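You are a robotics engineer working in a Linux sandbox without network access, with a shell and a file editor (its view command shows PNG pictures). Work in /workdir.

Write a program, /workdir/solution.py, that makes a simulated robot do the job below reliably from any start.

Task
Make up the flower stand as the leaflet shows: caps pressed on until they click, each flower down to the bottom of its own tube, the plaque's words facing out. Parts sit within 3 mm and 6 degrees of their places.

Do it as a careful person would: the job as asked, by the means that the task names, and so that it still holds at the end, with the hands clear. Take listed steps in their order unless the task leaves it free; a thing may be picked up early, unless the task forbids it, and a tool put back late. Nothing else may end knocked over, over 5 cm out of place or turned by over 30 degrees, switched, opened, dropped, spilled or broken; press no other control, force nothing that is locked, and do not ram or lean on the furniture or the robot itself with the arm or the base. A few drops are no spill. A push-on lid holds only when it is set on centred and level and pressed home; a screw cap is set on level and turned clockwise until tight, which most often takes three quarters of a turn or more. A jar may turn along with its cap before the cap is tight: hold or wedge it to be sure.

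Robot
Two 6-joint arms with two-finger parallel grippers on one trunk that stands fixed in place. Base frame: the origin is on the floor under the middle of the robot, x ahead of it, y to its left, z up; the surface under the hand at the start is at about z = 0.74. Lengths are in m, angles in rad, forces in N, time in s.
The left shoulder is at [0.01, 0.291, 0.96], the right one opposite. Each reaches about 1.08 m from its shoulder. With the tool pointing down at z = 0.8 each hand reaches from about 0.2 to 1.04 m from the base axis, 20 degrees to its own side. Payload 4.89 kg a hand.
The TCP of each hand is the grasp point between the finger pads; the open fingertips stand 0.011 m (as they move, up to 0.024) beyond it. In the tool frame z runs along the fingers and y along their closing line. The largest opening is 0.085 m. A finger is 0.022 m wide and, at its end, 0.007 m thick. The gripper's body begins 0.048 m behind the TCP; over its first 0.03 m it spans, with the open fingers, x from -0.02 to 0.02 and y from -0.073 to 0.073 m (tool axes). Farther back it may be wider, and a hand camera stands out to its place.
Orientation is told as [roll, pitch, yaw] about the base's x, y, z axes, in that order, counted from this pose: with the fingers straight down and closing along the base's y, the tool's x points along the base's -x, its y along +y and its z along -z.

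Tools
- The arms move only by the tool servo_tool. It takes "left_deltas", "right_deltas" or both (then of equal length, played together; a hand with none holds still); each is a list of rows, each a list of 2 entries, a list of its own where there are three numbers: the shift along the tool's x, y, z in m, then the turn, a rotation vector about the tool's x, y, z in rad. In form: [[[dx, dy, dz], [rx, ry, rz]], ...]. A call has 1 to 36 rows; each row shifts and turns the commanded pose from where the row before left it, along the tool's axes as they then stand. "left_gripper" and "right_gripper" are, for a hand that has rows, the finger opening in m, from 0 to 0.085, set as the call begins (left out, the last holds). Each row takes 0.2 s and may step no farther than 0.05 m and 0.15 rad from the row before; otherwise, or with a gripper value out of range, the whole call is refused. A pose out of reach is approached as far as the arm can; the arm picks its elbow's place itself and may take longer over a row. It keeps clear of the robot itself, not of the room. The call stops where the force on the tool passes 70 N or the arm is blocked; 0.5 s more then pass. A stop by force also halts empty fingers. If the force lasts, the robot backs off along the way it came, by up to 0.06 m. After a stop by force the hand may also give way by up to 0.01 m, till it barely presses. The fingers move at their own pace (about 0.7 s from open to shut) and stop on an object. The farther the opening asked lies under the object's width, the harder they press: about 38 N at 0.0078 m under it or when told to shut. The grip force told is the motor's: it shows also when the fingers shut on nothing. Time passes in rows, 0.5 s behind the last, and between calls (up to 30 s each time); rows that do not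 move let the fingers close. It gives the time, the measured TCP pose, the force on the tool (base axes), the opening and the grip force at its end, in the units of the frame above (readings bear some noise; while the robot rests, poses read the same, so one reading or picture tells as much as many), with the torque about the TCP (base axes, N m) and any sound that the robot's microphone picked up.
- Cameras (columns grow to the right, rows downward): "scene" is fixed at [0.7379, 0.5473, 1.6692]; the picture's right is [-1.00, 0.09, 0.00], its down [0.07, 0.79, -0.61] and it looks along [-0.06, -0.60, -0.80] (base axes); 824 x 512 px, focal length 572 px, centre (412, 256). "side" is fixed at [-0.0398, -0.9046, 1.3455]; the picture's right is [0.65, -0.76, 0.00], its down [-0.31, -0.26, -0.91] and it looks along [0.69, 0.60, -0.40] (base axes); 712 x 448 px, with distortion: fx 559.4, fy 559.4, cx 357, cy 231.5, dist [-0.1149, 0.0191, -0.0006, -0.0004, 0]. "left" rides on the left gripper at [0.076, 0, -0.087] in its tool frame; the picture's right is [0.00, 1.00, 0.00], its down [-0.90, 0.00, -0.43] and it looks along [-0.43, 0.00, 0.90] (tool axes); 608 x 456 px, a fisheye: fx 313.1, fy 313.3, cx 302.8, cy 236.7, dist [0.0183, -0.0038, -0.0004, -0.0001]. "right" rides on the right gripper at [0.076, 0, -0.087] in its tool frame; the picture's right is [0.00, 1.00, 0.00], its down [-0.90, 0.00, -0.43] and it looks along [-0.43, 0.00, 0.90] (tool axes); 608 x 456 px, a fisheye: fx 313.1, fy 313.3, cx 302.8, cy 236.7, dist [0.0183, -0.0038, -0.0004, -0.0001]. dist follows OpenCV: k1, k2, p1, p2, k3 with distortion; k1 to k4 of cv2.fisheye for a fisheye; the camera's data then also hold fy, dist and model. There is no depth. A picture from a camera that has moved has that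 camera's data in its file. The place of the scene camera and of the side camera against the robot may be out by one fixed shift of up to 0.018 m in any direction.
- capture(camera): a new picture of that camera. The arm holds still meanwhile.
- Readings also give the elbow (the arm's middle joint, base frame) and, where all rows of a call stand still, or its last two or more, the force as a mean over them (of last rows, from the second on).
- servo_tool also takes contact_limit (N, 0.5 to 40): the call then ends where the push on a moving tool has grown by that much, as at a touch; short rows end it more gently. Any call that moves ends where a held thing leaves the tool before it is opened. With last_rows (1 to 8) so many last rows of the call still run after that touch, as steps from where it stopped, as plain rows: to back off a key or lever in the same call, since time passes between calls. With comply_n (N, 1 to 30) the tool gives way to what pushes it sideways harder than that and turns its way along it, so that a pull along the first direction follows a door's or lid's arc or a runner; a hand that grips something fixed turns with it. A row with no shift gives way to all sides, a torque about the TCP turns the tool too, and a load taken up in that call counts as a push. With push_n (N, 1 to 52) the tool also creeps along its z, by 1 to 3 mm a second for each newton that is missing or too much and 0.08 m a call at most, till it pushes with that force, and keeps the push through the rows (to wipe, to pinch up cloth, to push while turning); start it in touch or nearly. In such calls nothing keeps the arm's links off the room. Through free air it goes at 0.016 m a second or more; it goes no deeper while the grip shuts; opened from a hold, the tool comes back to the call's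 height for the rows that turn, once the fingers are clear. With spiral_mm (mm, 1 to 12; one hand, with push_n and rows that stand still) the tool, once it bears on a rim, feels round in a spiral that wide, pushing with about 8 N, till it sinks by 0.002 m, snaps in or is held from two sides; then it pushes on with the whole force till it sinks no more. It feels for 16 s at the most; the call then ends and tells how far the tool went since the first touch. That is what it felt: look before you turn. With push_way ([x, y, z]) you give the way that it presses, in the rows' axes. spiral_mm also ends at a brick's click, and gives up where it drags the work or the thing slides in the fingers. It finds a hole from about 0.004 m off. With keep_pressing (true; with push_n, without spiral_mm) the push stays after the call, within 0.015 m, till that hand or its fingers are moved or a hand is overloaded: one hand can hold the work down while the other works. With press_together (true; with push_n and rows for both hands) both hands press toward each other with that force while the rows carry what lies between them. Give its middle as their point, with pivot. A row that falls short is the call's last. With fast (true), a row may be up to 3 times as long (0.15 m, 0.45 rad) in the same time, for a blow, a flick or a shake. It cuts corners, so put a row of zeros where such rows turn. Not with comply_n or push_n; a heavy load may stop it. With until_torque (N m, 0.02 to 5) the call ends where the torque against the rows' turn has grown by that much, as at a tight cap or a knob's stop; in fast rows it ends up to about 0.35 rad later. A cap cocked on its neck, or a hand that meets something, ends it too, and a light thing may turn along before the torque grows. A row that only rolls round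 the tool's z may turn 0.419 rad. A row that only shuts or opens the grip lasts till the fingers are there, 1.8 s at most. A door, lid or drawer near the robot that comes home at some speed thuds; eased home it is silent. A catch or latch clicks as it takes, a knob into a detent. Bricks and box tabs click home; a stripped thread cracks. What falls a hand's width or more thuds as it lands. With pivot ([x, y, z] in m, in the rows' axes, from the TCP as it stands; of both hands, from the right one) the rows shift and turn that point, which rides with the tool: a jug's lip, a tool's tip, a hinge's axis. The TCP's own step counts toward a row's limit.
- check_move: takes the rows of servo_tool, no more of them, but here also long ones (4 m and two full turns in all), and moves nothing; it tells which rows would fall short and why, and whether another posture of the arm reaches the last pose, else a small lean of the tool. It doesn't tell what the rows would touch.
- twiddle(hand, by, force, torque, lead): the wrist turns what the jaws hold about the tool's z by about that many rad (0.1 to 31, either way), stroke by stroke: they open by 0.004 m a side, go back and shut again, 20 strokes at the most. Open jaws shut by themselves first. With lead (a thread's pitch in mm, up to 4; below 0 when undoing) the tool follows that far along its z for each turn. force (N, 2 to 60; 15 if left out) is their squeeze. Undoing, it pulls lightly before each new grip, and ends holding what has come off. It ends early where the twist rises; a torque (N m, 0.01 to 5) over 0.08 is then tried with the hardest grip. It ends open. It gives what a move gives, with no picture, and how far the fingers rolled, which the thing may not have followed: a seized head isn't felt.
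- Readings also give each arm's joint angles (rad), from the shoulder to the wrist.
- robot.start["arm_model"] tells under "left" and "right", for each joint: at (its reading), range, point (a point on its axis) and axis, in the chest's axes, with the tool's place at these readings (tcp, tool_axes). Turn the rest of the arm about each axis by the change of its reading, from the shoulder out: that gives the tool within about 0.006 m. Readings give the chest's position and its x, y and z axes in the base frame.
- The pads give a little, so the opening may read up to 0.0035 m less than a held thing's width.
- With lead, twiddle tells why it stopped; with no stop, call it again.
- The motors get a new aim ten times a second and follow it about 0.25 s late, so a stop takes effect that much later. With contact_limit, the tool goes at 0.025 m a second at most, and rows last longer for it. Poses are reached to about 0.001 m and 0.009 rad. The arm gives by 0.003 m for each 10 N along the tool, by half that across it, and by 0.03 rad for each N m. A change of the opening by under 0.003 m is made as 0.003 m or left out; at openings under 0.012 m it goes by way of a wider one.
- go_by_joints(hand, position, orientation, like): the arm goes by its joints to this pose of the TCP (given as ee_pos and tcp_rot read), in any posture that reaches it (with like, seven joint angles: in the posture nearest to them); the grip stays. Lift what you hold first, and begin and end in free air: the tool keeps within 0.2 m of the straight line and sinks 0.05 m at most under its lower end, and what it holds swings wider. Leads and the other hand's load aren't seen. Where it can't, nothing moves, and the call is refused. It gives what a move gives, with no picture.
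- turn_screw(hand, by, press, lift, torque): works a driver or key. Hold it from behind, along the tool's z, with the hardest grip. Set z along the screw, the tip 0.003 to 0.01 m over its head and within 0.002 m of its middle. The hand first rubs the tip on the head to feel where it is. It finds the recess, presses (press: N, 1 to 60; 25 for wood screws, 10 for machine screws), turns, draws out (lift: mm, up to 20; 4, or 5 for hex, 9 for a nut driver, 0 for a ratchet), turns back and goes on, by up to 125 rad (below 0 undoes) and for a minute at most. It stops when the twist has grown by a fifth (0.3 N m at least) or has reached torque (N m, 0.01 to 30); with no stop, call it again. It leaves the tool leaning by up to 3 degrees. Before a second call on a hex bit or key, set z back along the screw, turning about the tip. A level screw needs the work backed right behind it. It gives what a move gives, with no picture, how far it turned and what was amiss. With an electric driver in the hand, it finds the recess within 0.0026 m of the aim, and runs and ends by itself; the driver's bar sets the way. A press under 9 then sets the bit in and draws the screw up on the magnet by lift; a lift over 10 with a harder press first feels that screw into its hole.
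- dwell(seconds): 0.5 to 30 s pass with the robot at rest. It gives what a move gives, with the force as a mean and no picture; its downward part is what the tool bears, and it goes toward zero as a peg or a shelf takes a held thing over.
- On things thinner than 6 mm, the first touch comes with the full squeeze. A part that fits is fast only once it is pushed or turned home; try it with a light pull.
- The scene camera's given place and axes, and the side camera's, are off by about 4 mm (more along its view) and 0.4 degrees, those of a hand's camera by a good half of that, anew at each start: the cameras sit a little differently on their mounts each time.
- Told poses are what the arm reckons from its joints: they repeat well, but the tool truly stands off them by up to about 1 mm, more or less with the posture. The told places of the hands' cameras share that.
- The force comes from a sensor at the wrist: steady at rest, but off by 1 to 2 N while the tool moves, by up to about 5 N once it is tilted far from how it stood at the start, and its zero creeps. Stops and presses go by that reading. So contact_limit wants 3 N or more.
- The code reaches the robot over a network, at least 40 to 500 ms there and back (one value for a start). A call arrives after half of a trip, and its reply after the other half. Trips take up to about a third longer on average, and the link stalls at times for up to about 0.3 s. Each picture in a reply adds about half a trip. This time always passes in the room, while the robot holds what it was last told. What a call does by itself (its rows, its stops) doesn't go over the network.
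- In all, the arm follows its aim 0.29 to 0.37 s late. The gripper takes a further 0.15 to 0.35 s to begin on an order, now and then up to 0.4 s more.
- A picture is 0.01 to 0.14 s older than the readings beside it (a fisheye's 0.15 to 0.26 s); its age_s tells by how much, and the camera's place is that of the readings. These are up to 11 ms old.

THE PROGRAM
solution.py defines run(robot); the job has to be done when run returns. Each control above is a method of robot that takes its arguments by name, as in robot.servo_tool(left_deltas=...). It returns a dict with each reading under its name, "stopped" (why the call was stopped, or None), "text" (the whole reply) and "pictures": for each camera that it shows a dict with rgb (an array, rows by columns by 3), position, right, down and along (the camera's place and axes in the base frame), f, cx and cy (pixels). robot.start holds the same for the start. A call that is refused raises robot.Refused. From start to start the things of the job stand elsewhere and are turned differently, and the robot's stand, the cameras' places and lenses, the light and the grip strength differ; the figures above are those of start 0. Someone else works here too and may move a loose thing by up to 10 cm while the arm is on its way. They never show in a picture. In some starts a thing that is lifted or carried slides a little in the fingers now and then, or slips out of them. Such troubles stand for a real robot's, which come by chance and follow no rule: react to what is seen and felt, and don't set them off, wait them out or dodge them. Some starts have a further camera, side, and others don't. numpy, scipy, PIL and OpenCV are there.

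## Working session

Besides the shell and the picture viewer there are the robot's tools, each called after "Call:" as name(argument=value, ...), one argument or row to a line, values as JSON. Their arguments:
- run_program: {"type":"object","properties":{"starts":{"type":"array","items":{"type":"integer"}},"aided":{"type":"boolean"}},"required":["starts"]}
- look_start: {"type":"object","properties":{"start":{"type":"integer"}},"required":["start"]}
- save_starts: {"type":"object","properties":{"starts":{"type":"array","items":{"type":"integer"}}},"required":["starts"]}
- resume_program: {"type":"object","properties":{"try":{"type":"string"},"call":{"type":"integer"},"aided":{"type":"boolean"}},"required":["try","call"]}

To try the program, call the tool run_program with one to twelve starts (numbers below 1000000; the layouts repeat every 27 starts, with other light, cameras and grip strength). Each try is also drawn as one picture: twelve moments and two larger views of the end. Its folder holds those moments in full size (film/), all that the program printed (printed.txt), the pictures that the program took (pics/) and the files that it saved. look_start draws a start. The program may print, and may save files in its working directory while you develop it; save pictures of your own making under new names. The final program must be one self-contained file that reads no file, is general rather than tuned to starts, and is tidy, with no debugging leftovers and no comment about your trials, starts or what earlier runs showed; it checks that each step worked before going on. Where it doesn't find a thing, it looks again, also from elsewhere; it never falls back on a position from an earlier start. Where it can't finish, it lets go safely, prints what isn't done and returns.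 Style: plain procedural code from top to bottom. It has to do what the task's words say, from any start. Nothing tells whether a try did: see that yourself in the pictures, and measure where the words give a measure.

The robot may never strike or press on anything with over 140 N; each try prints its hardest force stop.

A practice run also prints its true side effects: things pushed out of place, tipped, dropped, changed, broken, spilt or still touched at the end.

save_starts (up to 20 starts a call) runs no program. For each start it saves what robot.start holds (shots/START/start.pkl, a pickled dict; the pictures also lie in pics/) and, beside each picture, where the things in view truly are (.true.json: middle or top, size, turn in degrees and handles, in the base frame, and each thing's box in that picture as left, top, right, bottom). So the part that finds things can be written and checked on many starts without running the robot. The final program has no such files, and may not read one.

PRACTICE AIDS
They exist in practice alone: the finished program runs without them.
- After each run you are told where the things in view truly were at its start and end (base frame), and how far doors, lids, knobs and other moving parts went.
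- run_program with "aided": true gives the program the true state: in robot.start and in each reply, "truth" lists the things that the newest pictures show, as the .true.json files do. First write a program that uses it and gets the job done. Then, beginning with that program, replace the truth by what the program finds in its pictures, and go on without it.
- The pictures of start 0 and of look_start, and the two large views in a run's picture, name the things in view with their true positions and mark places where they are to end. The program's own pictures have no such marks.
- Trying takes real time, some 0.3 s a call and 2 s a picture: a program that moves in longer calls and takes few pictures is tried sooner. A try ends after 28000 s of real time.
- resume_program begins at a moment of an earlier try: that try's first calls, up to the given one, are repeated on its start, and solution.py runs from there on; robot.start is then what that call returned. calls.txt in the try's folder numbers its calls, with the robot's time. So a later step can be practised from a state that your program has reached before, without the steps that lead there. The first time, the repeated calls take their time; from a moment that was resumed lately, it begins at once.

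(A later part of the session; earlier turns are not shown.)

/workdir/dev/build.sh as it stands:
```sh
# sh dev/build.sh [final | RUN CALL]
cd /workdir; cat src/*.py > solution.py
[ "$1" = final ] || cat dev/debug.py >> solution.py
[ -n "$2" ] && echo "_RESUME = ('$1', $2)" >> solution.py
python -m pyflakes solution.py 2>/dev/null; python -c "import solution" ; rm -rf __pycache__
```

```bash
cd /workdir && cat src/h_handle.py
```

```text
# ------------------------------------------------------------------ picking up and putting down

def inspect(hand, thing, pick):
    """Looks at a thing from three places over the pick pose and fits its pose anew."""
    kind, views = thing['kind'], []
    for sideways in ((0.06, 0.04), (-0.06, -0.04), (0.0,)):
        poses = [raised(hand, shift(*pick[:3, 1] * y) @ pick, pick[2, 3] + up) for up in (0.07, 0.1, 0.14) for y in sideways]
        T = next((T for T in poses if ease(hand, T) > 0 and room_gap(hand, T) > 0.012), None)
        if T is not None:
            travel(hand, T)
            views.append(look(hand))
    if not views:
        raise Trouble('no room to look at the %s' % kind)
    others = solids_of([other for other in S['things'] if other is not thing])
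    T, support = fit(kind, thing['T'], views, freedom(kind, 0.002, 0.03), () if kind in ('plaque', 'tube') else (10, 5), (4, 2.5, 1.5), others)
    print('  look', kind, round(support, 2), (np.array(apart(T, thing['T'])) * 1000).round(1))
    if support < 0.4 or apart(T, thing['T'])[0] > 0.012:
        raise Trouble('the %s is not where it was seen' % kind)
    thing['T'] = level_frame(kind, T)
    for view in views:
        carve(view, 0.18)


def grip_is_right(hand, kind, width):
    """Whether the fingers have come to rest on a part of this width."""
    over = opening(hand) - pinch(kind, width)
    if kind in FLOWERS:
        return -0.0025 < over < 0.002 and reading(hand, 'gripper_force') > 2
    return -0.004 < over < (0.016 if kind == 'cap' else 0.003) and opening(hand) > 0.001


def still_held(hand):
    held = S['held'][hand]
    return bool(held) and grip_is_right(hand, held['kind'], held['width'])


def squared(kind, in_hand):
    """A part's pose in the tool's frame once the pads have turned and centred it between them."""
    closing = in_hand[1, :3]
    face = unit(closing * (1, 1, 0)) if SHAPES[kind]['barrel'] else np.round(closing)
    spot = apply(inv(in_hand), (0, 0, 0.015))
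    spot = spot * UP if SHAPES[kind]['barrel'] else spot - face * (spot @ face)
    in_hand = shift(*apply(in_hand, spot) * (1, 0, 1)) @ swing(in_hand[:3, :3] @ face, EY) @ placed(in_hand, np.zeros(3)) @ shift(*-spot)
    return frame(in_hand[:3, 3], in_hand[:3, 2], EY) if SHAPES[kind]['barrel'] else in_hand


def pick_up(thing, plan, slot):
    """Looks at a thing closely, takes it and lifts it. Gives the hand."""
    kind, hand = thing['kind'], plan['hand']
    park(OTHER[hand])
    set_grip(hand, WIDE)
    inspect(hand, thing, plan['pick'])
    plan = plan_move(thing, slot, [hand]) or plan_move(thing, None, [hand])
    if not plan:
        raise Trouble('no way to take hold of the %s' % kind)
    print('  plan', hand, round(plan['cost'], 2), plan['pick'][:3, 3].round(3), round(np.degrees(angle(plan['pick'][:3, 2], -UP))), round(plan['opening'], 3))
    above = shift(z=0.04) @ plan['pick']
    set_grip(hand, plan['opening'])
    travel(hand, above)
    settle(hand, above, np.zeros(3), 0.0008)
    if feel(hand, (plan['pick'][2, 3] - measured(hand)[2, 3]) * UP, 5, 0.005):
        play({hand: [shift(z=0.001) @ S['aim'][hand]]})
        if measured(hand)[2, 3] > plan['pick'][2, 3] + 0.004:
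            straight(hand, above)
            raise Trouble('the fingers met something beside the %s' % kind)
    for width in STEM_GRIP if kind in FLOWERS else (0.0,):
        set_grip(hand, width)
    print('  grip', round(opening(hand) * 1000, 1), reading(hand, 'gripper_force'))
    if not grip_is_right(hand, kind, plan['width']):
        set_grip(hand, plan['opening'])
        straight(hand, above)
        raise Trouble('the %s is not in the fingers' % kind)
    S['held'][hand] = dict(kind=kind, in_hand=squared(kind, inv(measured(hand)) @ thing['T']), width=plan['width'])
    drop_from_list(thing)
    gather_obstacles()
    straight(hand, shift(z=0.05) @ S['aim'][hand], 0.012)
    return hand


def part_pose(hand):
    return measured(hand) @ S['held'][hand]['in_hand']


def let_go(hand):
    """Opens the fingers a little and draws the hand back."""
    width = S['held'][hand]['width']
    S['held'][hand] = None
    set_grip(hand, min(WIDE, width + 0.012))
    straight(hand, S['aim'][hand] @ shift(z=-0.045), 0.012)


def put_down(hand):
    """Lays the held part down on a free piece of the table."""
    kind = S['held'][hand]['kind']
    put = plan_put(hand, None)
    if put is None:
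        raise Trouble('no place to put the %s down' % kind)
    print('  put down', put[:3, 3].round(3), round(np.degrees(angle(put[:3, 2], -UP))))
    travel(hand, shift(z=0.03) @ put)
    feel(hand, -0.03 * UP, 3)
    T = part_pose(hand)
    let_go(hand)
    if kind == 'cap':
        T = shift(*T[:2, 3], TABLE + 0.007)
    account_for(kind, T)
    gather_obstacles()


def set_aside(thing):
    """Moves a loose part to a free piece of the table."""
    plan = plan_move(thing, None)
    if not plan:
        raise Trouble('no way to take hold of the %s' % thing['kind'])
    put_down(pick_up(thing, plan, None))


def fetch(slot):
    """Takes a part for the slot in a hold that lets it go in; where there is none, lays it down anew first."""
    kind = SLOTS[slot][0]
    for _ in range(3):
        if not loose(kind):
            raise Trouble('no loose %s was found' % kind)
        for goal in (slot, None):
            plans = [(plan, thing) for thing in loose(kind) if (plan := plan_move(thing, goal))]
            if plans:
                break
        else:
            raise Trouble('no way to take hold of the %s' % kind)
        plan, thing = min(plans, key=lambda item: item[0]['cost'])
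        hand = pick_up(thing, plan, goal)
        if plan_put(hand, slot) is not None:
            return hand
        put_down(hand)
    raise Trouble('no hold was found that lets the %s go in' % kind)


# ------------------------------------------------------------------ measuring a part over its place

def mate_of(slot):
    """The fitted part that the part for this slot goes into, unless that is the base."""
    kind, place = SLOTS[slot][:2]
    wanted = {'tube': 'rail', 'cap': 'tube', **dict.fromkeys(FLOWERS, 'cap')}.get(kind)
    return next((in_slot(k) for k, entry in enumerate(SLOTS) if entry[0] == wanted and entry[1][0] in (place[0], 0)), None)


def leading_end(kind):
    """The middle of the end that goes in first, in the frame of the part as it is to stand."""
    return SHAPES[kind]['boxes'][:, 0, 2].min() * UP


def nearest_alike(kind, goal, T):
    """Of the poses that look like goal, the one nearest to T."""
    if SHAPES[kind]['barrel']:
        return placed(swing(T[:3, 2], goal[:3, 2]) @ T, goal[:3, 3])
    return min((goal @ F for F in SHAPES[kind]['alike']), key=lambda G: apart(G, T)[1])


def standing(leave_out=None):
    return solids_of([thing for thing in S['things'] if thing['kind'] != 'base' and thing is not leave_out])


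def views_on_base(part):
    """A picture from each hand, with its pose set right by what it shows of the base."""
    views, seen = [look(hand) for hand in HANDS], []
    for view in views:
        seen.append(fit('base', base_pose(), [view], [0.0015] * 3 + [0.002, 0.002, 0.01], (), (6, 3, 2, 1.5), standing() + part))
    print('  base', [(round(s, 2), (np.array(apart(T, base_pose())) * 1000).round(1).tolist()) for T, s in seen])
    best, support = max(seen, key=lambda item: item[1])
    if support < 0.5:
        raise Trouble('the base is not where it was')
    if apart(best, base_pose())[0] > 0.002 or apart(best, base_pose())[1] > 0.008:
        shift_stand(frame(np.r_[best[:2, 3], base_pose()[2, 3]], UP, best[:3, 1]))
    return [dict(view, tool=base_pose() @ inv(T) @ view['tool']) if support > 0.4 else view for view, (T, support) in zip(views, seen)]


def post_watcher(hand, target):
    """Brings the other hand's camera to where it sees the held part's end from the side."""
    tool = S['aim'][hand]
    solids = robot_solids(hand, tool)[:1] + standing()
    spots = target + 0.012 * np.array([UP, 2 * UP, UP + tool[:3, 0], UP - tool[:3, 0], 0.3 * UP])
    level = unit(tool[:3, 1] * (1, 1, 0))

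    def rate(eye):
        sight = eye - target
        return (3 * norm(sight) + 1.5 * (1 - abs(unit(sight) @ level)) ** 2
                + hidden(eye, spots + 0.028 * unit(sight), solids).mean())

    path = viewpoint(OTHER[hand], target, rate, (0.18, 0.22, 0.27, 0.33))
    if path is None:
        print('  no watcher')
    else:
        move(OTHER[hand], path)


def fit_in_hand(hand, views):
    """Fits the held part's pose to the views. The pads leave it free only to slide and to pivot between them."""
    held, tool = S['held'][hand], measured(hand)
    kind, closing = held['kind'], np.abs(held['in_hand'][1, :3]) > 0.7
    sigma = np.r_[np.where(closing, 0.001, 0.003), np.where(closing, 0.05, 0.008)]
    sigma[5] = 1e-6 if SHAPES[kind]['barrel'] else sigma[5]
    rough = () if kind in ('plaque', 'tube') else (14, 7)
    guess = tool @ held['in_hand']
    T, support = fit(kind, guess, views, sigma, rough, (5, 3, 2, 1.5), standing())
    if support < 0.6:
        slides = [shift(x, 0, z + 0.015) @ turn(y=pivot) @ shift(z=-0.015) for x, z, pivot in
                  itertools.product((0, -0.006, 0.006), (0, 0.006, 0.012), (0, -0.1, 0.1, -0.2, 0.2))]
        other, more = max((fit(kind, tool @ D @ held['in_hand'], views, sigma, rough, (5, 3, 2, 1.5), standing()) for D in slides),
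                          key=lambda item: item[1])
        if more > support + 0.1:
            T, support = other, more
    print('  measure', round(support, 2), (inv(guess) @ T)[:3, 3].round(4) * 1000, rotvec(inv(guess) @ T).round(4) * 1000)
    if support < 0.3:
        raise Trouble('the %s does not show in the fingers' % kind)
    held['in_hand'] = inv(tool) @ T


def measure(hand, slot):
    """Looks with both cameras at the held part over its place. Updates how it sits in the hand; gives its goal."""
    kind, mate = SLOTS[slot][0], mate_of(slot)
    if not still_held(hand):
        raise Trouble('the %s has left the fingers' % kind)
    part = [(part_pose(hand), SHAPES[kind]['boxes'])]
    views = views_on_base(part)
    goal = seat(slot)
    if mate:
        mate['T'], s = fit(mate['kind'], mate['T'], views, freedom(mate['kind'], 0.001, 0.01), (), (3, 2, 1.5), standing(mate) + part)
        mouth = apply(mate['T'], (0, 0, SHAPES[mate['kind']]['boxes'][0, 1, 2]))
        if kind == 'tube':
            mouth = apply(nearest_alike('rail', mate['T'], base_pose()), (SLOTS[slot][1][0], 0, 0))
        print('  mate', round(s, 2), ((mouth - goal[:3, 3]) * 1000).round(1).tolist()[:2])
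        goal = placed(goal, np.r_[mouth[:2], goal[2, 3]])
    fit_in_hand(hand, views)
    return nearest_alike(kind, goal, part_pose(hand))


# ------------------------------------------------------------------ fitting a part into its place

def corner_first(hand, goal, across):
    """Starts the plaque into its slot: a corner dips in and slides to the slot's side and end; the rest follows."""
    in_hand = S['held'][hand]['in_hand']
    side = -np.sign(goal[:3, 1] @ (S['aim'][OTHER[hand]] - goal)[:3, 3])
    corner = np.array([-0.035, 0.0015 * side, -0.026])

    def pose(x, y, z, tip, lean):
        place = corner + np.array([x, side * y, z]) / 1000 + (0, across, HOLE_DEPTH)
        return goal @ shift(*place) @ turn(x=-side * lean) @ turn(y=-tip) @ shift(*-corner) @ inv(in_hand)

    settle(hand, pose(4, -1.4, 4, 0.09, 0.2), apply(in_hand, corner), 0.0004)
    feel(hand, -0.007 * UP, 3, 0.003)
    z = np.clip(1000 * (apply(inv(goal) @ part_pose(hand), corner)[2] - corner[2] - HOLE_DEPTH) + 0.4, -1, 0)
    play({hand: [pose(4, y, z - 2, 0.09, 0.2) for y in (-1.4, -0.4, 0.6, 1.6, 2.6, 2.6)]
          + [pose(4, 2.6, z - 2 - 2.5 * share, 0.09, 0.2 - 0.2 * share) for share in np.r_[1:7, 6] / 6]
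          + [pose(x, 0, z - 4.5, 0.09, 0) for x in (4, 2, 0, -1.8, -1.8)]
          + [pose(-1.8, 0, z - 4.5, tip, 0) for tip in (0.07, 0.05, 0.03, 0.015, 0, 0)] + [pose(0, 0, z - 5, 0, 0)]})


def lower(hand, goal, floor):
    """Lowers the held part until it bears or is at the height floor over its goal; tells whether it is home."""
    kind = S['held'][hand]['kind']
    for step in range(3):
        way = (goal[2, 3] + floor - part_pose(hand)[2, 3]) * UP
        touched = feel(hand, way, 7 if kind == 'plaque' or step else 4, 0.003)
        left = part_pose(hand)[2, 3] - goal[2, 3]
        print('  lower', touched, round(left * 1000, 1), reading(hand, 'force'), round(opening(hand) * 1000, 1))
        if not touched or left < (0.015 if kind in FLOWERS else 0.004 if kind == 'cap' else 0.003):
            return True
        if kind in ('post', 'rail', 'tube') and left < 0.03 and step < 2:
            play({hand: [S['aim'][hand]]}, push_n=6, spiral_mm=2, push_way=(-S['aim'][hand][2, :3]).tolist())
            print('  spiral', (S['reading']['stopped'] or '')[30:70])
        elif step or kind in FLOWERS:
            break
    return False


def insert(hand, slot):
    """Brings the held part over its place and lowers it home. Gives the pose that it is to have."""
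    held = S['held'][hand]
    kind, _, depth = SLOTS[slot]
    put = plan_put(hand, slot)
    if put is None:
        raise Trouble('the %s cannot go in as it is held' % kind)
    short = shortfall(kind, inv(held['in_hand']))
    print('  put', round(np.degrees(angle(put[:3, 2], -UP))), round(short * 1000))
    travel(hand, shift(z=depth + 0.02 - short) @ put)
    post_watcher(hand, seat(slot)[:3, 3] + leading_end(kind) + depth * UP)
    goal = measure(hand, slot)
    ring = [(radius * math.cos(a), radius * math.sin(a)) for radius, first in ((0.0006, 0.0), (0.0012, 0.6))
            for a in first + np.arange(5) * 0.8 * np.pi]
    for k, (dx, dy) in enumerate([(0, 0), (0, 0)] + ring):
        straight(hand, shift(z=depth + 0.005) @ goal @ inv(held['in_hand']), 0.01)
        goal = measure(hand, slot)
        above = shift(dx, dy, depth + 0.004) @ goal @ inv(held['in_hand'])
        if kind == 'plaque':
            corner_first(hand, goal, (0, -0.0012, 0.0012)[k % 3])
        else:
            spots = goal[:3, 3] + leading_end(kind) + {'tube': [0 * UP, 0.06 * UP], 'rail': np.outer(MORTISES, goal[:3, 0])}.get(kind, 0 * UP)
            settle(hand, above, apply(held['in_hand'] @ inv(goal), spots), 0.0006 if kind in ('rail', *FLOWERS) else 0.0003)
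        if lower(hand, goal, shortfall(kind, inv(held['in_hand'])) if kind in FLOWERS else -0.003):
            return goal
        play({hand: steps(S['aim'][hand], at_height(S['aim'][hand], above[2, 3]), 0.008)})
    raise Trouble('the %s does not go in' % kind)


def press_home(hand):
    """Presses straight down, harder each time, until a click is heard."""
    start = S['aim'][hand]
    for force in (20, 30, 40, 52):
        if force > 40:
            play({hand: [S['aim'][hand]] * 8}, push_n=force, push_way=(-start[2, :3]).tolist())
            S['aim'][hand] = at_height(start, measured(hand)[2, 3])
        else:
            feel(hand, -0.025 * UP, force, 0.002)
        heard = 'heard' in S['reading']['text']
        print('  press', force, heard, round(1000 * (measured(hand)[2, 3] - start[2, 3]), 1), reading(hand, 'force'))
        play({hand: [at_height(start, max(start[2, 3] - 0.002, measured(hand)[2, 3]))]})
        if heard:
            return True
    return False


def check_seated(slot, goal):
    """Looks with both cameras whether the part sits in its place, and enters it in the list."""
    kind = SLOTS[slot][0]
    views = views_on_base([(goal, SHAPES[kind]['boxes'])])
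    T, support = fit(kind, goal, views, freedom(kind, 0.002, 0.03), (), (4, 2, 1.5), solids_of(S['things']))
    print('  seated', round(support, 2), ((T - seat(slot))[:3, 3] * 1000).round(1), round(np.degrees(apart(T, goal)[1]), 1))
    S['done'].append(slot)
    account_for(kind, T, slot)
    gather_obstacles()


def fill(slot):
    """Fits a part into a slot, fetching it unless a hand holds it already."""
    kind = SLOTS[slot][0]
    hand = next((hand for hand in HANDS if S['held'][hand]), None) or fetch(slot)
    goal = insert(hand, slot)
    if kind == 'cap' and not press_home(hand):
        print('no click')
    let_go(hand)
    check_seated(slot, goal)


# ------------------------------------------------------------------ the job

def back_off(hand):
    """Lifts a hand clear of whatever it was at."""
    if S['held'][hand] and not still_held(hand):
        S['held'][hand] = None
        set_grip(hand, max(0.02, min(WIDE, opening(hand) + 0.012)))
    if S['things'] and room_gap(hand, S['aim'][hand]) < 0.01:
        feel(hand, 0.04 * UP if S['held'][hand] else -0.04 * S['aim'][hand][:3, 2], 15, 0.005)


def recover(attempt):
    """Gets ready for another attempt: with the part kept in hand at first, else from a new look at the table."""
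    for hand in HANDS:
        back_off(hand)
    for hand in HANDS:
        if S['held'][hand] and attempt % 3:
            park(hand)
            find_base_again(OTHER[hand])
            return
        if S['held'][hand]:
            put_down(hand)
    survey()


def prepare(robot):
    S.update(robot=robot, reading=robot.start, things=[], done=[], calibrated=False, held=dict.fromkeys(HANDS),
             tints={hand: [] for hand in HANDS}, offsets={hand: [] for hand in HANDS}, mount={hand: np.eye(4) for hand in HANDS})
    S['aim'] = {hand: measured(hand) for hand in HANDS}


def run(robot):
    prepare(robot)
    for slot in range(len(SLOTS)):
        for attempt in range(5):
            try:
                if attempt or not S['things']:
                    recover(attempt)
                if slot not in S['done']:
                    fill(slot)
                break
            except Trouble as trouble:
                print('TROUBLE', trouble)
        else:
            return
    for hand in HANDS:
        park(hand)
```

```bash
cd /workdir && sh dev/build.sh && wc -l solution.py
```

```text
1674 solution.py
```

Call:
run_program(
  starts=[2,3,1,4],
)

```text
start 2: the program ran to its end; ended at 1080 s after 548 calls; force stops 0; side effects: ts daisy broken; picture: runs/026_start2/film.png
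truly, at the start (base frame, m): slate stand base middle [0.607, 0.053, 0.752], turned -92.0 degrees; stand post middle [0.502, 0.438, 0.78], turned -102.0 degrees; stand post middle [0.569, 0.26, 0.78], turned -161.0 degrees; top rail middle [0.471, -0.04, 0.746], turned 86.0 degrees; water tube middle [0.739, 0.38, 0.805], turned -84.0 degrees; short rose middle [0.485, -0.211, 0.752], turned -73.0 degrees; water tube middle [0.744, 0.321, 0.805], turned -84.0 degrees; short daisy middle [0.861, -0.454, 0.754], turned -169.0 degrees; water tube middle [0.75, 0.261, 0.805], turned -84.0 degrees; short gerbera middle [0.547, -0.412, 0.755], turned 141.0 degrees; water tube middle [0.756, 0.201, 0.805], turned -84.0 degrees; short carnation middle [0.759, -0.07, 0.754], turned -151.0 degrees; gift plaque middle [0.616, -0.211, 0.772], turned -103.0 degrees; tube cap middle [0.469, 0.362, 0.747], turned -115.0 degrees; tube cap middle [0.51, 0.213, 0.747], turned -31.0 degrees; tube cap middle [0.829, 0.43, 0.747], turned 90.0 degrees
truly, at the end (base frame, m): slate stand base middle [0.607, 0.053, 0.752], turned -92.0 degrees; stand post middle [0.62, 0.19, 0.79], turned -92.0 degrees; stand post middle [0.611, -0.084, 0.79], turned 88.0 degrees; top rail middle [0.616, 0.053, 0.822], turned 88.0 degrees; water tube middle [0.612, -0.041, 0.805], turned -130.0 degrees; short rose middle [0.618, 0.147, 0.845], turned -54.0 degrees; water tube middle [0.615, 0.021, 0.805], turned -72.0 degrees; short daisy middle [0.616, 0.082, 0.851], turned 100.0 degrees; water tube middle [0.616, 0.084, 0.805], turned -71.0 degrees; short gerbera middle [0.615, 0.02, 0.832], turned 49.0 degrees; water tube middle [0.618, 0.147, 0.805], turned -75.0 degrees; short carnation middle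 [0.612, -0.043, 0.862], turned 151.0 degrees; gift plaque middle [0.577, 0.054, 0.774], turned -92.0 degrees; tube cap middle [0.612, -0.041, 0.861], turned -136.0 degrees; tube cap middle [0.616, 0.084, 0.861], turned -47.0 degrees; tube cap middle [0.618, 0.147, 0.861], turned 22.0 degrees
placed 16 cpu 88 |

start 3: the program ran to its end; ended at 1034 s after 588 calls; force stops 0; side effects: none; picture: runs/026_start3/film.png
truly, at the start (base frame, m): slate stand base middle [0.61, -0.057, 0.752], turned -91.0 degrees; stand post middle [0.9, 0.21, 0.78], turned 128.0 degrees; stand post middle [0.461, 0.308, 0.78], turned -32.0 degrees; top rail middle [0.428, -0.222, 0.746], turned 72.0 degrees; water tube middle [0.746, 0.319, 0.805], turned -96.0 degrees; short rose middle [0.578, -0.464, 0.752], turned -100.0 degrees; water tube middle [0.74, 0.259, 0.805], turned -96.0 degrees; short daisy middle [0.858, -0.438, 0.754], turned 2.0 degrees; water tube middle [0.734, 0.199, 0.805], turned -96.0 degrees; short gerbera middle [0.806, -0.381, 0.755], turned 77.0 degrees; water tube middle [0.728, 0.14, 0.805], turned -96.0 degrees; short carnation middle [0.757, -0.163, 0.755], turned 143.0 degrees; gift plaque middle [0.549, -0.336, 0.772], turned -100.0 degrees; tube cap middle [0.773, -0.048, 0.747], turned 85.0 degrees; tube cap middle [0.695, -0.083, 0.747], turned 59.0 degrees; tube cap middle [0.489, -0.011, 0.747], turned -1.0 degrees
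truly, at the end (base frame, m): slate stand base middle [0.61, -0.057, 0.752], turned -91.0 degrees; stand post middle [0.616, -0.194, 0.79], turned 89.0 degrees; stand post middle [0.62, 0.08, 0.79], turned -91.0 degrees; top rail middle [0.619, -0.056, 0.822], turned 89.0 degrees; water tube middle [0.62, 0.037, 0.805], turned -142.0 degrees; short rose middle [0.578, -0.464, 0.752], turned -100.0 degrees; water tube middle [0.618, -0.025, 0.806], turned -157.0 degrees; short daisy middle [0.858, -0.438, 0.754], turned 2.0 degrees; water tube middle [0.616, -0.149, 0.806], turned -128.0 degrees; short gerbera middle [0.617, -0.087, 0.832], turned -111.0 degrees; water tube middle [0.618, -0.088, 0.805], turned -81.0 degrees; short carnation middle [0.757, -0.163, 0.755], turned 143.0 degrees; gift plaque middle [0.58, -0.056, 0.774], turned -91.0 degrees; tube cap middle [0.618, -0.088, 0.861], turned 78.0 degrees; tube cap middle [0.616, -0.149, 0.861], turned -175.0 degrees; tube cap middle [0.62, 0.037, 0.861], turned -7.0 degrees
placed 0 cpu 93 | TROUBLE the right hand fell short of its aim | TROUBLE the base was not found | TROUBLE the base was not found | TROUBLE the base was not found | TROUBLE the base was not found

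start 1: the program ran to its end; ended at 1135 s after 594 calls; force stops 0; side effects: ts gerbera broken; picture: runs/026_start1/film.png
truly, at the start (base frame, m): slate stand base middle [0.62, -0.053, 0.752], turned -87.0 degrees; stand post middle [0.693, 0.451, 0.78], turned -114.0 degrees; stand post middle [0.351, 0.169, 0.78], turned 3.0 degrees; top rail middle [0.509, 0.01, 0.746], turned -96.0 degrees; water tube middle [0.744, 0.383, 0.805], turned -87.0 degrees; short rose middle [0.469, -0.274, 0.752], turned 167.0 degrees; water tube middle [0.747, 0.323, 0.805], turned -87.0 degrees; short daisy middle [0.849, -0.434, 0.754], turned 180.0 degrees; water tube middle [0.751, 0.263, 0.805], turned -87.0 degrees; short gerbera middle [0.682, -0.548, 0.755], turned -24.0 degrees; water tube middle [0.754, 0.204, 0.805], turned -87.0 degrees; short carnation middle [0.617, -0.471, 0.754], turned 177.0 degrees; gift plaque middle [0.595, -0.29, 0.772], turned -83.0 degrees; tube cap middle [0.664, 0.36, 0.747], turned 157.0 degrees; tube cap middle [0.526, 0.214, 0.747], turned -156.0 degrees; tube cap middle [0.429, 0.064, 0.747], turned 3.0 degrees
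truly, at the end (base frame, m): slate stand base middle [0.62, -0.053, 0.752], turned -87.0 degrees; stand post middle [0.621, 0.084, 0.79], turned -87.0 degrees; stand post middle [0.636, -0.19, 0.79], turned -87.0 degrees; top rail middle [0.628, -0.053, 0.822], turned -87.0 degrees; water tube middle [0.633, -0.146, 0.805], turned -145.0 degrees; short rose middle [0.624, 0.041, 0.845], turned 67.0 degrees; water tube middle [0.63, -0.084, 0.805], turned -84.0 degrees; short daisy middle [0.849, -0.434, 0.754], turned 180.0 degrees; water tube middle [0.626, -0.021, 0.806], turned -84.0 degrees; short gerbera middle [0.629, -0.085, 0.832], turned 2.0 degrees; water tube middle [0.623, 0.04, 0.805], turned -85.0 degrees; short carnation middle [0.617, -0.471, 0.754], turned 177.0 degrees; gift plaque middle [0.59, -0.055, 0.774], turned -87.0 degrees; tube cap middle [0.633, -0.146, 0.861], turned 55.0 degrees; tube cap middle [0.623, 0.04, 0.861], turned -169.0 degrees; tube cap middle [0.626, -0.021, 0.861], turned 9.0 degrees
placed 0 cpu 98 | TROUBLE the daisy is not in the fingers | TROUBLE the base was not found | TROUBLE the base was not found | TROUBLE the base was not found | TROUBLE the base was not found

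start 4: the program ran to its end; ended at 765 s after 486 calls; force stops 0; side effects: none; picture: runs/026_start4/film.png
truly, at the start (base frame, m): slate stand base middle [0.759, 0.016, 0.752], turned -89.0 degrees; stand post middle [0.908, 0.166, 0.78], turned 176.0 degrees; stand post middle [0.545, 0.169, 0.78], turned -86.0 degrees; top rail middle [0.651, -0.088, 0.746], turned 98.0 degrees; water tube middle [0.903, 0.445, 0.805], turned -90.0 degrees; short rose middle [0.883, -0.099, 0.752], turned 43.0 degrees; water tube middle [0.903, 0.385, 0.805], turned -90.0 degrees; short daisy middle [0.91, -0.461, 0.754], turned 144.0 degrees; water tube middle [0.902, 0.325, 0.805], turned -90.0 degrees; short gerbera middle [0.743, -0.448, 0.755], turned 148.0 degrees; water tube middle [0.902, 0.265, 0.805], turned -90.0 degrees; short carnation middle [1.02, -0.338, 0.754], turned -162.0 degrees; gift plaque middle [0.747, -0.258, 0.772], turned -76.0 degrees; tube cap middle [0.6, 0.114, 0.747], turned 16.0 degrees; tube cap middle [0.644, 0.174, 0.747], turned -90.0 degrees; tube cap middle [0.975, 0.3, 0.747], turned 23.0 degrees
truly, at the end (base frame, m): slate stand base middle [0.759, 0.016, 0.752], turned -89.0 degrees; stand post middle [0.769, -0.12, 0.79], turned 91.0 degrees; stand post middle [0.767, 0.154, 0.79], turned -89.0 degrees; top rail middle [0.768, 0.016, 0.822], turned 91.0 degrees; water tube middle [0.767, 0.048, 0.805], turned -119.0 degrees; short rose middle [0.883, -0.099, 0.752], turned 43.0 degrees; water tube middle [0.768, 0.11, 0.816], turned -147.0 degrees; short daisy middle [0.91, -0.461, 0.754], turned 144.0 degrees; water tube middle [0.768, -0.014, 0.805], turned -165.0 degrees; short gerbera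 middle [0.743, -0.448, 0.755], turned 148.0 degrees; water tube middle [0.769, -0.077, 0.805], turned -132.0 degrees; short carnation middle [1.02, -0.338, 0.754], turned -162.0 degrees; gift plaque middle [0.729, 0.016, 0.774], turned -90.0 degrees; tube cap middle [0.767, 0.048, 0.861], turned 21.0 degrees; tube cap middle [0.768, -0.014, 0.861], turned -101.0 degrees; tube cap middle [0.975, 0.3, 0.747], turned 23.0 degrees
placed 0 cpu 74 | TROUBLE no loose cap was found | TROUBLE the base was not found | TROUBLE the base was not found | TROUBLE the base was not found | TROUBLE the base was not found
```

```bash
cd /workdir; for s in 2 3 1 4; do echo "=== $s"; grep -n -E "FILL|TROUBLE|CRASH|no click|grip|short|stock" runs/026_start$s/log.txt | cut -c1-150 | tail -22; done
```

```text
=== 2
80:79 FILL 6 tube call 216 t 414
83:82   grip 25.3 44.4
99:98 FILL 7 tube call 262 t 493
102:101   grip 25.3 45.0
113:112 FILL 8 cap call 296 t 556
116:115   grip 16.8 45.1
129:128 FILL 9 cap call 329 t 617
130:129   short 4.0 7 [0.1, 0.3, -0.2]
133:132   grip 17.6 44.7
145:144 FILL 10 cap call 359 t 670
148:147   grip 17.3 44.7
160:159 FILL 11 cap call 388 t 726
163:162   grip 17.3 45.2
175:174 FILL 12 gerbera call 419 t 781
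178:177   grip 4.8 5.9
189:188 FILL 13 rose call 453 t 855
192:191   grip 4.8 7.7
203:202 FILL 14 daisy call 482 t 922
206:205   grip 4.0 41.1
217:216 FILL 15 carnation call 511 t 994
218:217   short 3.8 5 [0.7, -0.2, 0.0]
221:220   grip 4.8 10.2
=== 3
115:114 FILL 7 tube call 293 t 530
118:117   grip 25.6 29.0
129:128 FILL 8 cap call 324 t 586
132:131   grip 18.0 28.8
144:143 FILL 9 cap call 361 t 652
147:146   grip 18.0 28.7
159:158 FILL 10 cap call 396 t 713
162:161   grip 18.0 29.0
174:173 FILL 11 cap call 429 t 768
177:176   grip 18.0 29.0
190:189 FILL 12 gerbera call 465 t 834
191:190   short 4.1 12 [-0.4, 1.1, 0.9]
194:193   grip 4.8 3.6
203:202   short 9.8 7 [-0.2, 2.2, 1.5]
204:203   short 10.0 7 [-0.3, 2.2, 1.7]
205:204   short 10.0 7 [-0.1, 2.2, 1.6]
206:205 TROUBLE the right hand fell short of its aim
207:206 TROUBLE the base was not found
208:207 TROUBLE the base was not found
209:208 TROUBLE the base was not found
210:209   short 3.1 5 [0.2, -0.6, 0.1]
211:210 TROUBLE the base was not found
=== 1
98:97 FILL 7 tube call 257 t 511
101:100   grip 24.9 31.2
112:111 FILL 8 cap call 289 t 574
115:114   grip 18.5 31.9
127:126 FILL 9 cap call 322 t 636
130:129   grip 17.6 31.7
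143:142 FILL 10 cap call 361 t 706
146:145   grip 18.5 32.1
158:157 FILL 11 cap call 393 t 770
161:160   grip 18.5 31.8
173:172 FILL 12 gerbera call 424 t 835
176:175   grip 4.5 28.6
187:186 FILL 13 rose call 458 t 907
190:189   grip 4.8 27.9
201:200 FILL 14 daisy call 488 t 972
204:203   grip 12.0 0.0
205:204 TROUBLE the daisy is not in the fingers
206:205 TROUBLE the base was not found
207:206 TROUBLE the base was not found
208:207   short 3.1 3 [-0.7, 0.3, 0.0]
209:208 TROUBLE the base was not found
210:209 TROUBLE the base was not found
=== 4
52:51 FILL 4 tube call 162 t 273
55:54   grip 25.2 35.0
66:65 FILL 5 tube call 196 t 333
69:68   grip 24.5 35.0
82:81 FILL 6 tube call 233 t 396
85:84   grip 25.2 34.7
96:95 FILL 7 tube call 264 t 448
97:96   short 3.1 5 [0.8, 0.3, -0.1]
100:99   grip 25.2 35.0
111:110 FILL 8 cap call 298 t 502
114:113   grip 18.5 34.2
127:126 FILL 9 cap call 329 t 556
130:129   grip 17.5 35.1
142:141 FILL 10 cap call 364 t 610
145:144   grip 17.5 35.2
157:156 FILL 11 cap call 397 t 661
158:157 TROUBLE no loose cap was found
159:158 TROUBLE the base was not found
160:159 TROUBLE the base was not found
161:160   short 3.3 6 [0.9, 0.1, -0.4]
162:161 TROUBLE the base was not found
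163:162 TROUBLE the base was not found
```

View /workdir/runs/026_start2/film.png

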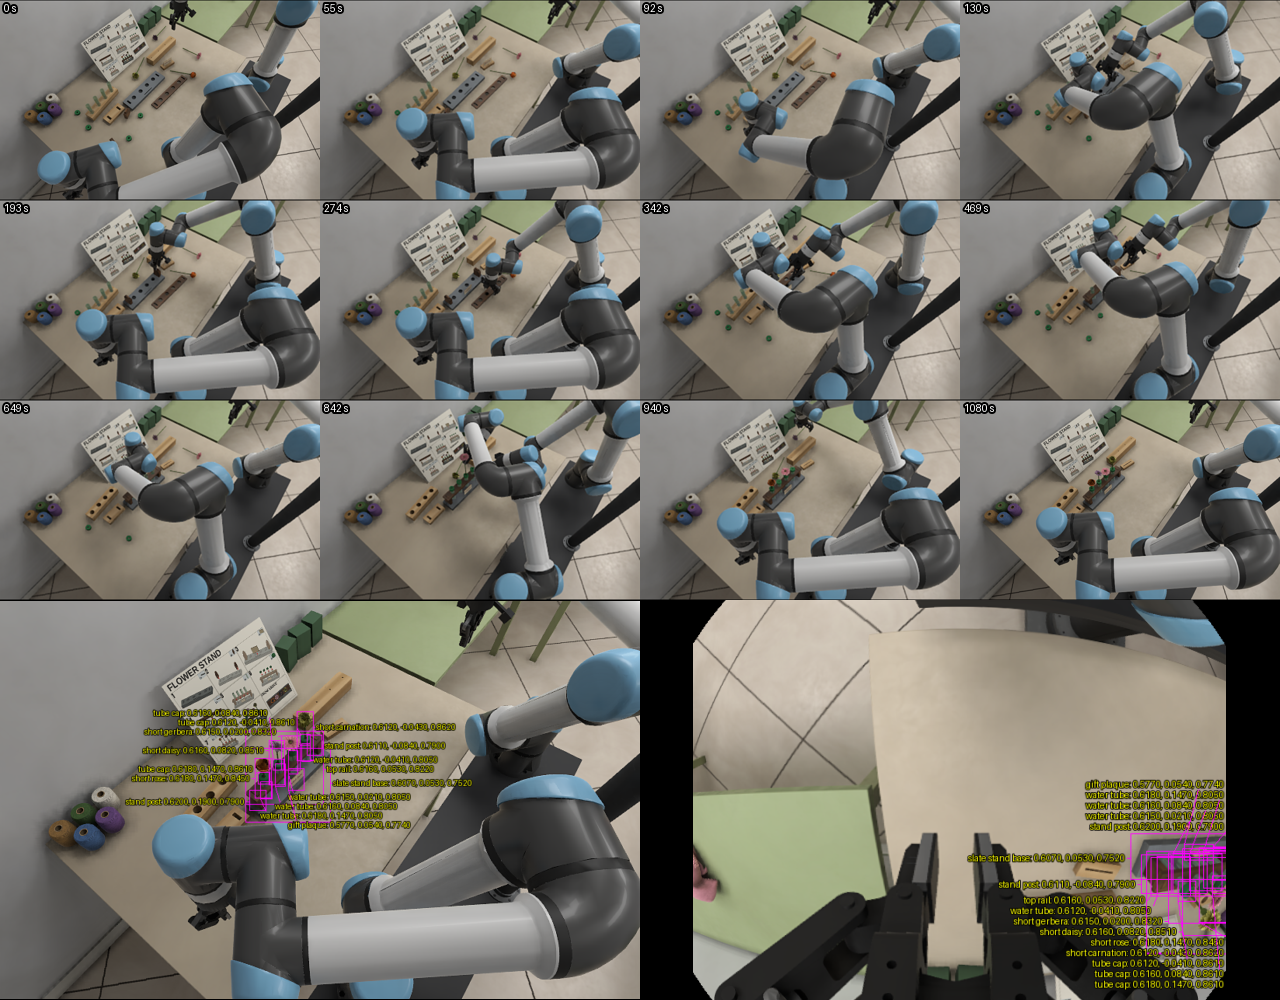

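```bash
cd /workdir && sed -n '174,232p' runs/026_start2/log.txt | cut -c1-140; echo ==== 1; sed -n '172,206p' runs/026_start1/log.txt | cut -c1-140;  echo ==== 3; sed -n '190,207p' runs/026_start3/log.txt | cut -c1-140; echo ==== 4; sed -n '1,3p;66,82p' runs/026_start4/log.txt | cut -c1-200
```

```text
173   seated 0.95 [-0.6 -0.6  0.4] 0.2
174 FILL 12 gerbera call 419 t 781
175   look gerbera 0.94 [1.4 3.8]
176   plan left 2.33 [ 0.513 -0.403  0.775] 25 0.029
177   grip 4.8 5.9
178   put 60 25
179   base [((0.0), [0.0, 0.0]), ((0.93), [0.3, 1.0])]
180   mate 0.89 [0.0, -0.8]
181   measure 0.88 [ 0.2 -0.  -1.3] [-0.  -1.9 -0. ]
182   base [((0.0), [0.0, 0.0]), ((0.93), [0.4, 0.8])]
183   mate 0.89 [0.0, -0.7]
184   measure 0.84 [-0.1  0.1  0.5] [-0.2  0.5 -0. ]
185   lower False 23.4 [2.6, -0.7, 1.3] 4.5
186   base [((0.55), [1.1, 0.5]), ((0.93), [0.3, 1.1])]
187   seated 0.54 [ 0.4 -1.6 -0. ] 1.3
188 FILL 13 rose call 453 t 855
189   look rose 0.96 [1.9 0.8]
190   plan left 2.23 [ 0.461 -0.219  0.771] 23 0.029
191   grip 4.8 7.7
192   put 60 23
193   base [((0.55), [0.3, 0.1]), ((0.88), [0.3, 3.1])]
194   mate 0.89 [0.6, 0.6]
195   measure 0.88 [-0.1 -0.1 -1.2] [ 0.1 -3.1 -0. ]
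196   base [((0.55), [0.1, 0.6]), ((0.89), [0.4, 3.1])]
197   mate 0.91 [0.7, 0.3]
198   measure 0.88 [-0.1  0.   0.5] [ 0.  -0.1 -0. ]
199   lower False 22.3 [1.1, -0.3, -0.1] 4.8
200   base [((0.92), [0.4, 0.4]), ((0.89), [0.4, 2.9])]
201   seated 0.52 [0.5 0.3 0. ] 1.0
202 FILL 14 daisy call 482 t 922
203   look daisy 0.97 [1.  3.1]
204   plan right 1.65 [ 0.851 -0.401  0.775] 18 0.029
205   grip 4.0 41.1
206   put 65 0
207   base [((0.95), [0.7, 0.6]), ((0.0), [0.0, 0.0])]
208   mate 0.87 [0.4, 0.3]
209   measure 0.71 [-1.2 -1.2 -0.1] [-0.7 10.6 -0. ]
210   base [((0.93), [0.5, 0.6]), ((0.0), [0.0, 0.0])]
211   mate 0.84 [0.4, 0.4]
212   measure 0.73 [-0.2 -0.1  0.7] [-0.7  3.4 -0. ]
213   lower True 2.0 [1.6, -0.9, -3.8] 2.9
214   base [((0.93), [0.8, 0.5]), ((0.91), [0.3, 0.8])]
215   seated 0.57 [-0.1  0.2 -0. ] 0.6
216 FILL 15 carnation call 511 t 994
217   short 3.8 5 [0.7, -0.2, 0.0]
218   look carnation 0.9 [0.7 3.2]
219   plan right 1.45 [ 0.746 -0.037  0.772] 28 0.029
220   grip 4.8 10.2
221   put 60 0
222   base [((0.91), [0.8, 0.2]), ((0.74), [0.1, 0.6])]
223   mate 0.83 [-0.9, -0.5]
224   measure 0.73 [-0.6  0.2  1.5] [-1.2  0.7  0. ]
225   base [((0.91), [0.7, 0.3]), ((0.83), [0.3, 0.7])]
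226   mate 0.86 [-0.9, -0.6]
227   measure 0.76 [-0.1 -0.5  0.4] [-7.1  0.9 -0. ]
228   lower True 2.5 [1.5, 0.0, -3.0] 4.5
229   base [((0.92), [0.7, 0.5]), ((0.93), [0.1, 0.7])]
230   seated 0.93 [-1.2  0.   0. ] 0.6
==== 1
171   seated 0.91 [ 0.2 -0.6  0.2] 0.9
172 FILL 12 gerbera call 424 t 835
173   look gerbera 0.86 [0.9 2.3]
174   plan right 2.27 [ 0.706 -0.544  0.775] 21 0.029
175   grip 4.5 28.6
176   put 60 25
177   base [((0.79), [1.5, 1.2]), ((0.0), [0.0, 0.0])]
178   mate 0.94 [1.1, -1.5]
179   measure 0.65 [0.5 0.7 0.8] [0.4 3.8 0. ]
180   base [((0.8), [1.4, 1.2]), ((0.55), [1.2, 0.7])]
181   mate 0.92 [1.0, -0.7]
182   measure 0.65 [0.4 0.6 1.6] [ 1.1 -9.3 -0. ]
183   lower False 29.5 [-1.6, 1.5, -0.5] 3.6
184   base [((0.79), [1.5, 1.9]), ((0.93), [1.4, 3.6])]
185   seated 0.55 [ 1.1 -0.7 -0. ] 0.6
186 FILL 13 rose call 458 t 907
187   look rose 0.94 [ 1.5 12.2]
188   plan right 2.19 [ 0.473 -0.252  0.77 ] 28 0.029
189   grip 4.8 27.9
190   put 55 26
191   base [((0.87), [1.5, 1.2]), ((0.71), [1.3, 1.0])]
192   mate 0.91 [-0.5, -0.2]
193   measure 0.71 [-2.5 -0.2  0.4] [-3.1 34.2 -0. ]
194   base [((0.86), [1.6, 1.0]), ((0.76), [1.2, 0.9])]
195   mate 0.89 [-0.3, 0.1]
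196   measure 0.72 [-0.2  0.3  0.8] [-0.6  1.   0. ]
197   lower False 28.2 [-2.0, 0.8, -0.6] 3.9
198   base [((0.86), [1.8, 0.8]), ((0.92), [1.2, 4.1])]
199   seated 0.45 [-0.1 -0.7 -0. ] 0.8
200 FILL 14 daisy call 488 t 972
201   look daisy 0.98 [0.7 6.5]
202   plan right 1.5 [ 0.848 -0.382  0.774] 23 0.029
203   grip 12.0 0.0
204 TROUBLE the daisy is not in the fingers
205 TROUBLE the base was not found
==== 3
189 FILL 12 gerbera call 465 t 834
190   short 4.1 12 [-0.4, 1.1, 0.9]
191   look gerbera 0.93 [ 3.  15.2]
192   plan right 2.65 [ 0.798 -0.347  0.776] 21 0.029
193   grip 4.8 3.6
194   put 65 23
195   base [((0.93), [1.0, 0.2]), ((0.0), [0.0, 0.0])]
196   mate 0.85 [0.0, 0.2]
197   measure 0.89 [ 1.4 -0.2  0.4] [ 0.1 -8.7  0. ]
198   base [((0.93), [1.0, 0.4]), ((0.0), [0.0, 0.0])]
199   mate 0.87 [-0.0, 0.1]
200   measure 0.91 [-0.4  0.4  0.3] [-5.1 -1.1 -0. ]
201   lower False 24.7 [-0.1, 2.5, 1.6] 4.4
202   short 9.8 7 [-0.2, 2.2, 1.5]
203   short 10.0 7 [-0.3, 2.2, 1.7]
204   short 10.0 7 [-0.1, 2.2, 1.6]
205 TROUBLE the right hand fell short of its aim
206 TROUBLE the base was not found
==== 4
0   stock ['base', 'leaflet', 'rail', 'post', 'post', 'block', 'plaque', 'tube', 'tube', 'tube', 'tube', 'cap', 'cap', 'cap', 'rose', 'daisy', 'gerbera', 'carnation']
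1   stock ['base', 'leaflet', 'rail', 'post', 'post', 'block', 'plaque', 'tube', 'tube', 'tube', 'tube', 'cap', 'cap', 'cap', 'rose', 'daisy', 'gerbera', 'carnation']
2 FILL 0 post call 34 t 64
65 FILL 5 tube call 196 t 333
66   look tube 0.76 [ 1.2 22.4]
67   plan left 0.01 [0.902 0.444 0.865] 1 0.049
68   grip 24.5 35.0
69   put 0 0
70   base [((0.95), [0.7, 0.8]), ((0.95), [0.1, 0.8])]
71   mate 0.92 [0.6, 0.4]
72   measure 0.79 [ 0.5  1.  -1.6] [ 1.5 11.7  0. ]
73   base [((0.96), [0.9, 0.6]), ((0.95), [0.2, 1.3])]
74   mate 0.92 [0.6, 0.3]
75   measure 0.83 [ 0.4 -0.3 -1.4] [-0.3  0.2  0. ]
76   lower True 13.4 [-0.5, 0.2, 0.6] 24.5
77   spiral it sank and bears again, or is held from
78   lower False -0.5 [-1.6, -0.2, 6.6] 24.5
79   base [((0.97), [1.1, 0.4]), ((0.95), [0.1, 1.0])]
80   seated 0.73 [-0.   0.5  0.4] 0.5
81 FILL 6 tube call 233 t 396
```

```bash
cd /workdir && ls runs/026_start1 runs/025*; head -3 runs/026_start1/calls.txt; awk '$1>=492 && $1<=503' runs/026_start1/calls.txt | cut -c1-220; ls -d runs/02[2-5]*; for r in runs/02[2-5]*; do echo == $r; cat $r/printed.txt | cut -c1-260 | head -30; done
```

```text
runs/025_start2:
calls.txt
film
film.png
log.pkl
log.txt
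pics
printed.txt
solution.py

runs/026_start1:
calls.txt
film
film.png
log.pkl
log.txt
pics
printed.txt
solution.py
1 1.1 s servo_tool
2 2.2 s servo_tool
3 6.1 s servo_tool
492 992.0 s servo_tool
493 992.2 s capture
494 995.0 s servo_tool
495 995.2 s capture
496 997.6 s servo_tool
497 997.9 s capture
498 1001.0 s servo_tool
499 1002.5 s servo_tool
500 1003.8 s servo_tool
501 1006.5 s servo_tool
502 1008.0 s servo_tool
503 1009.9 s servo_tool
runs/022_start2
runs/023_start2
runs/024_start2
runs/025_start2
== runs/022_start2
placed 0 cpu 5 | 
== runs/023_start2
placed 0 cpu 5 | 
== runs/024_start2
placed 0 cpu 4 | 
== runs/025_start2
placed 0 cpu 5 | 
```

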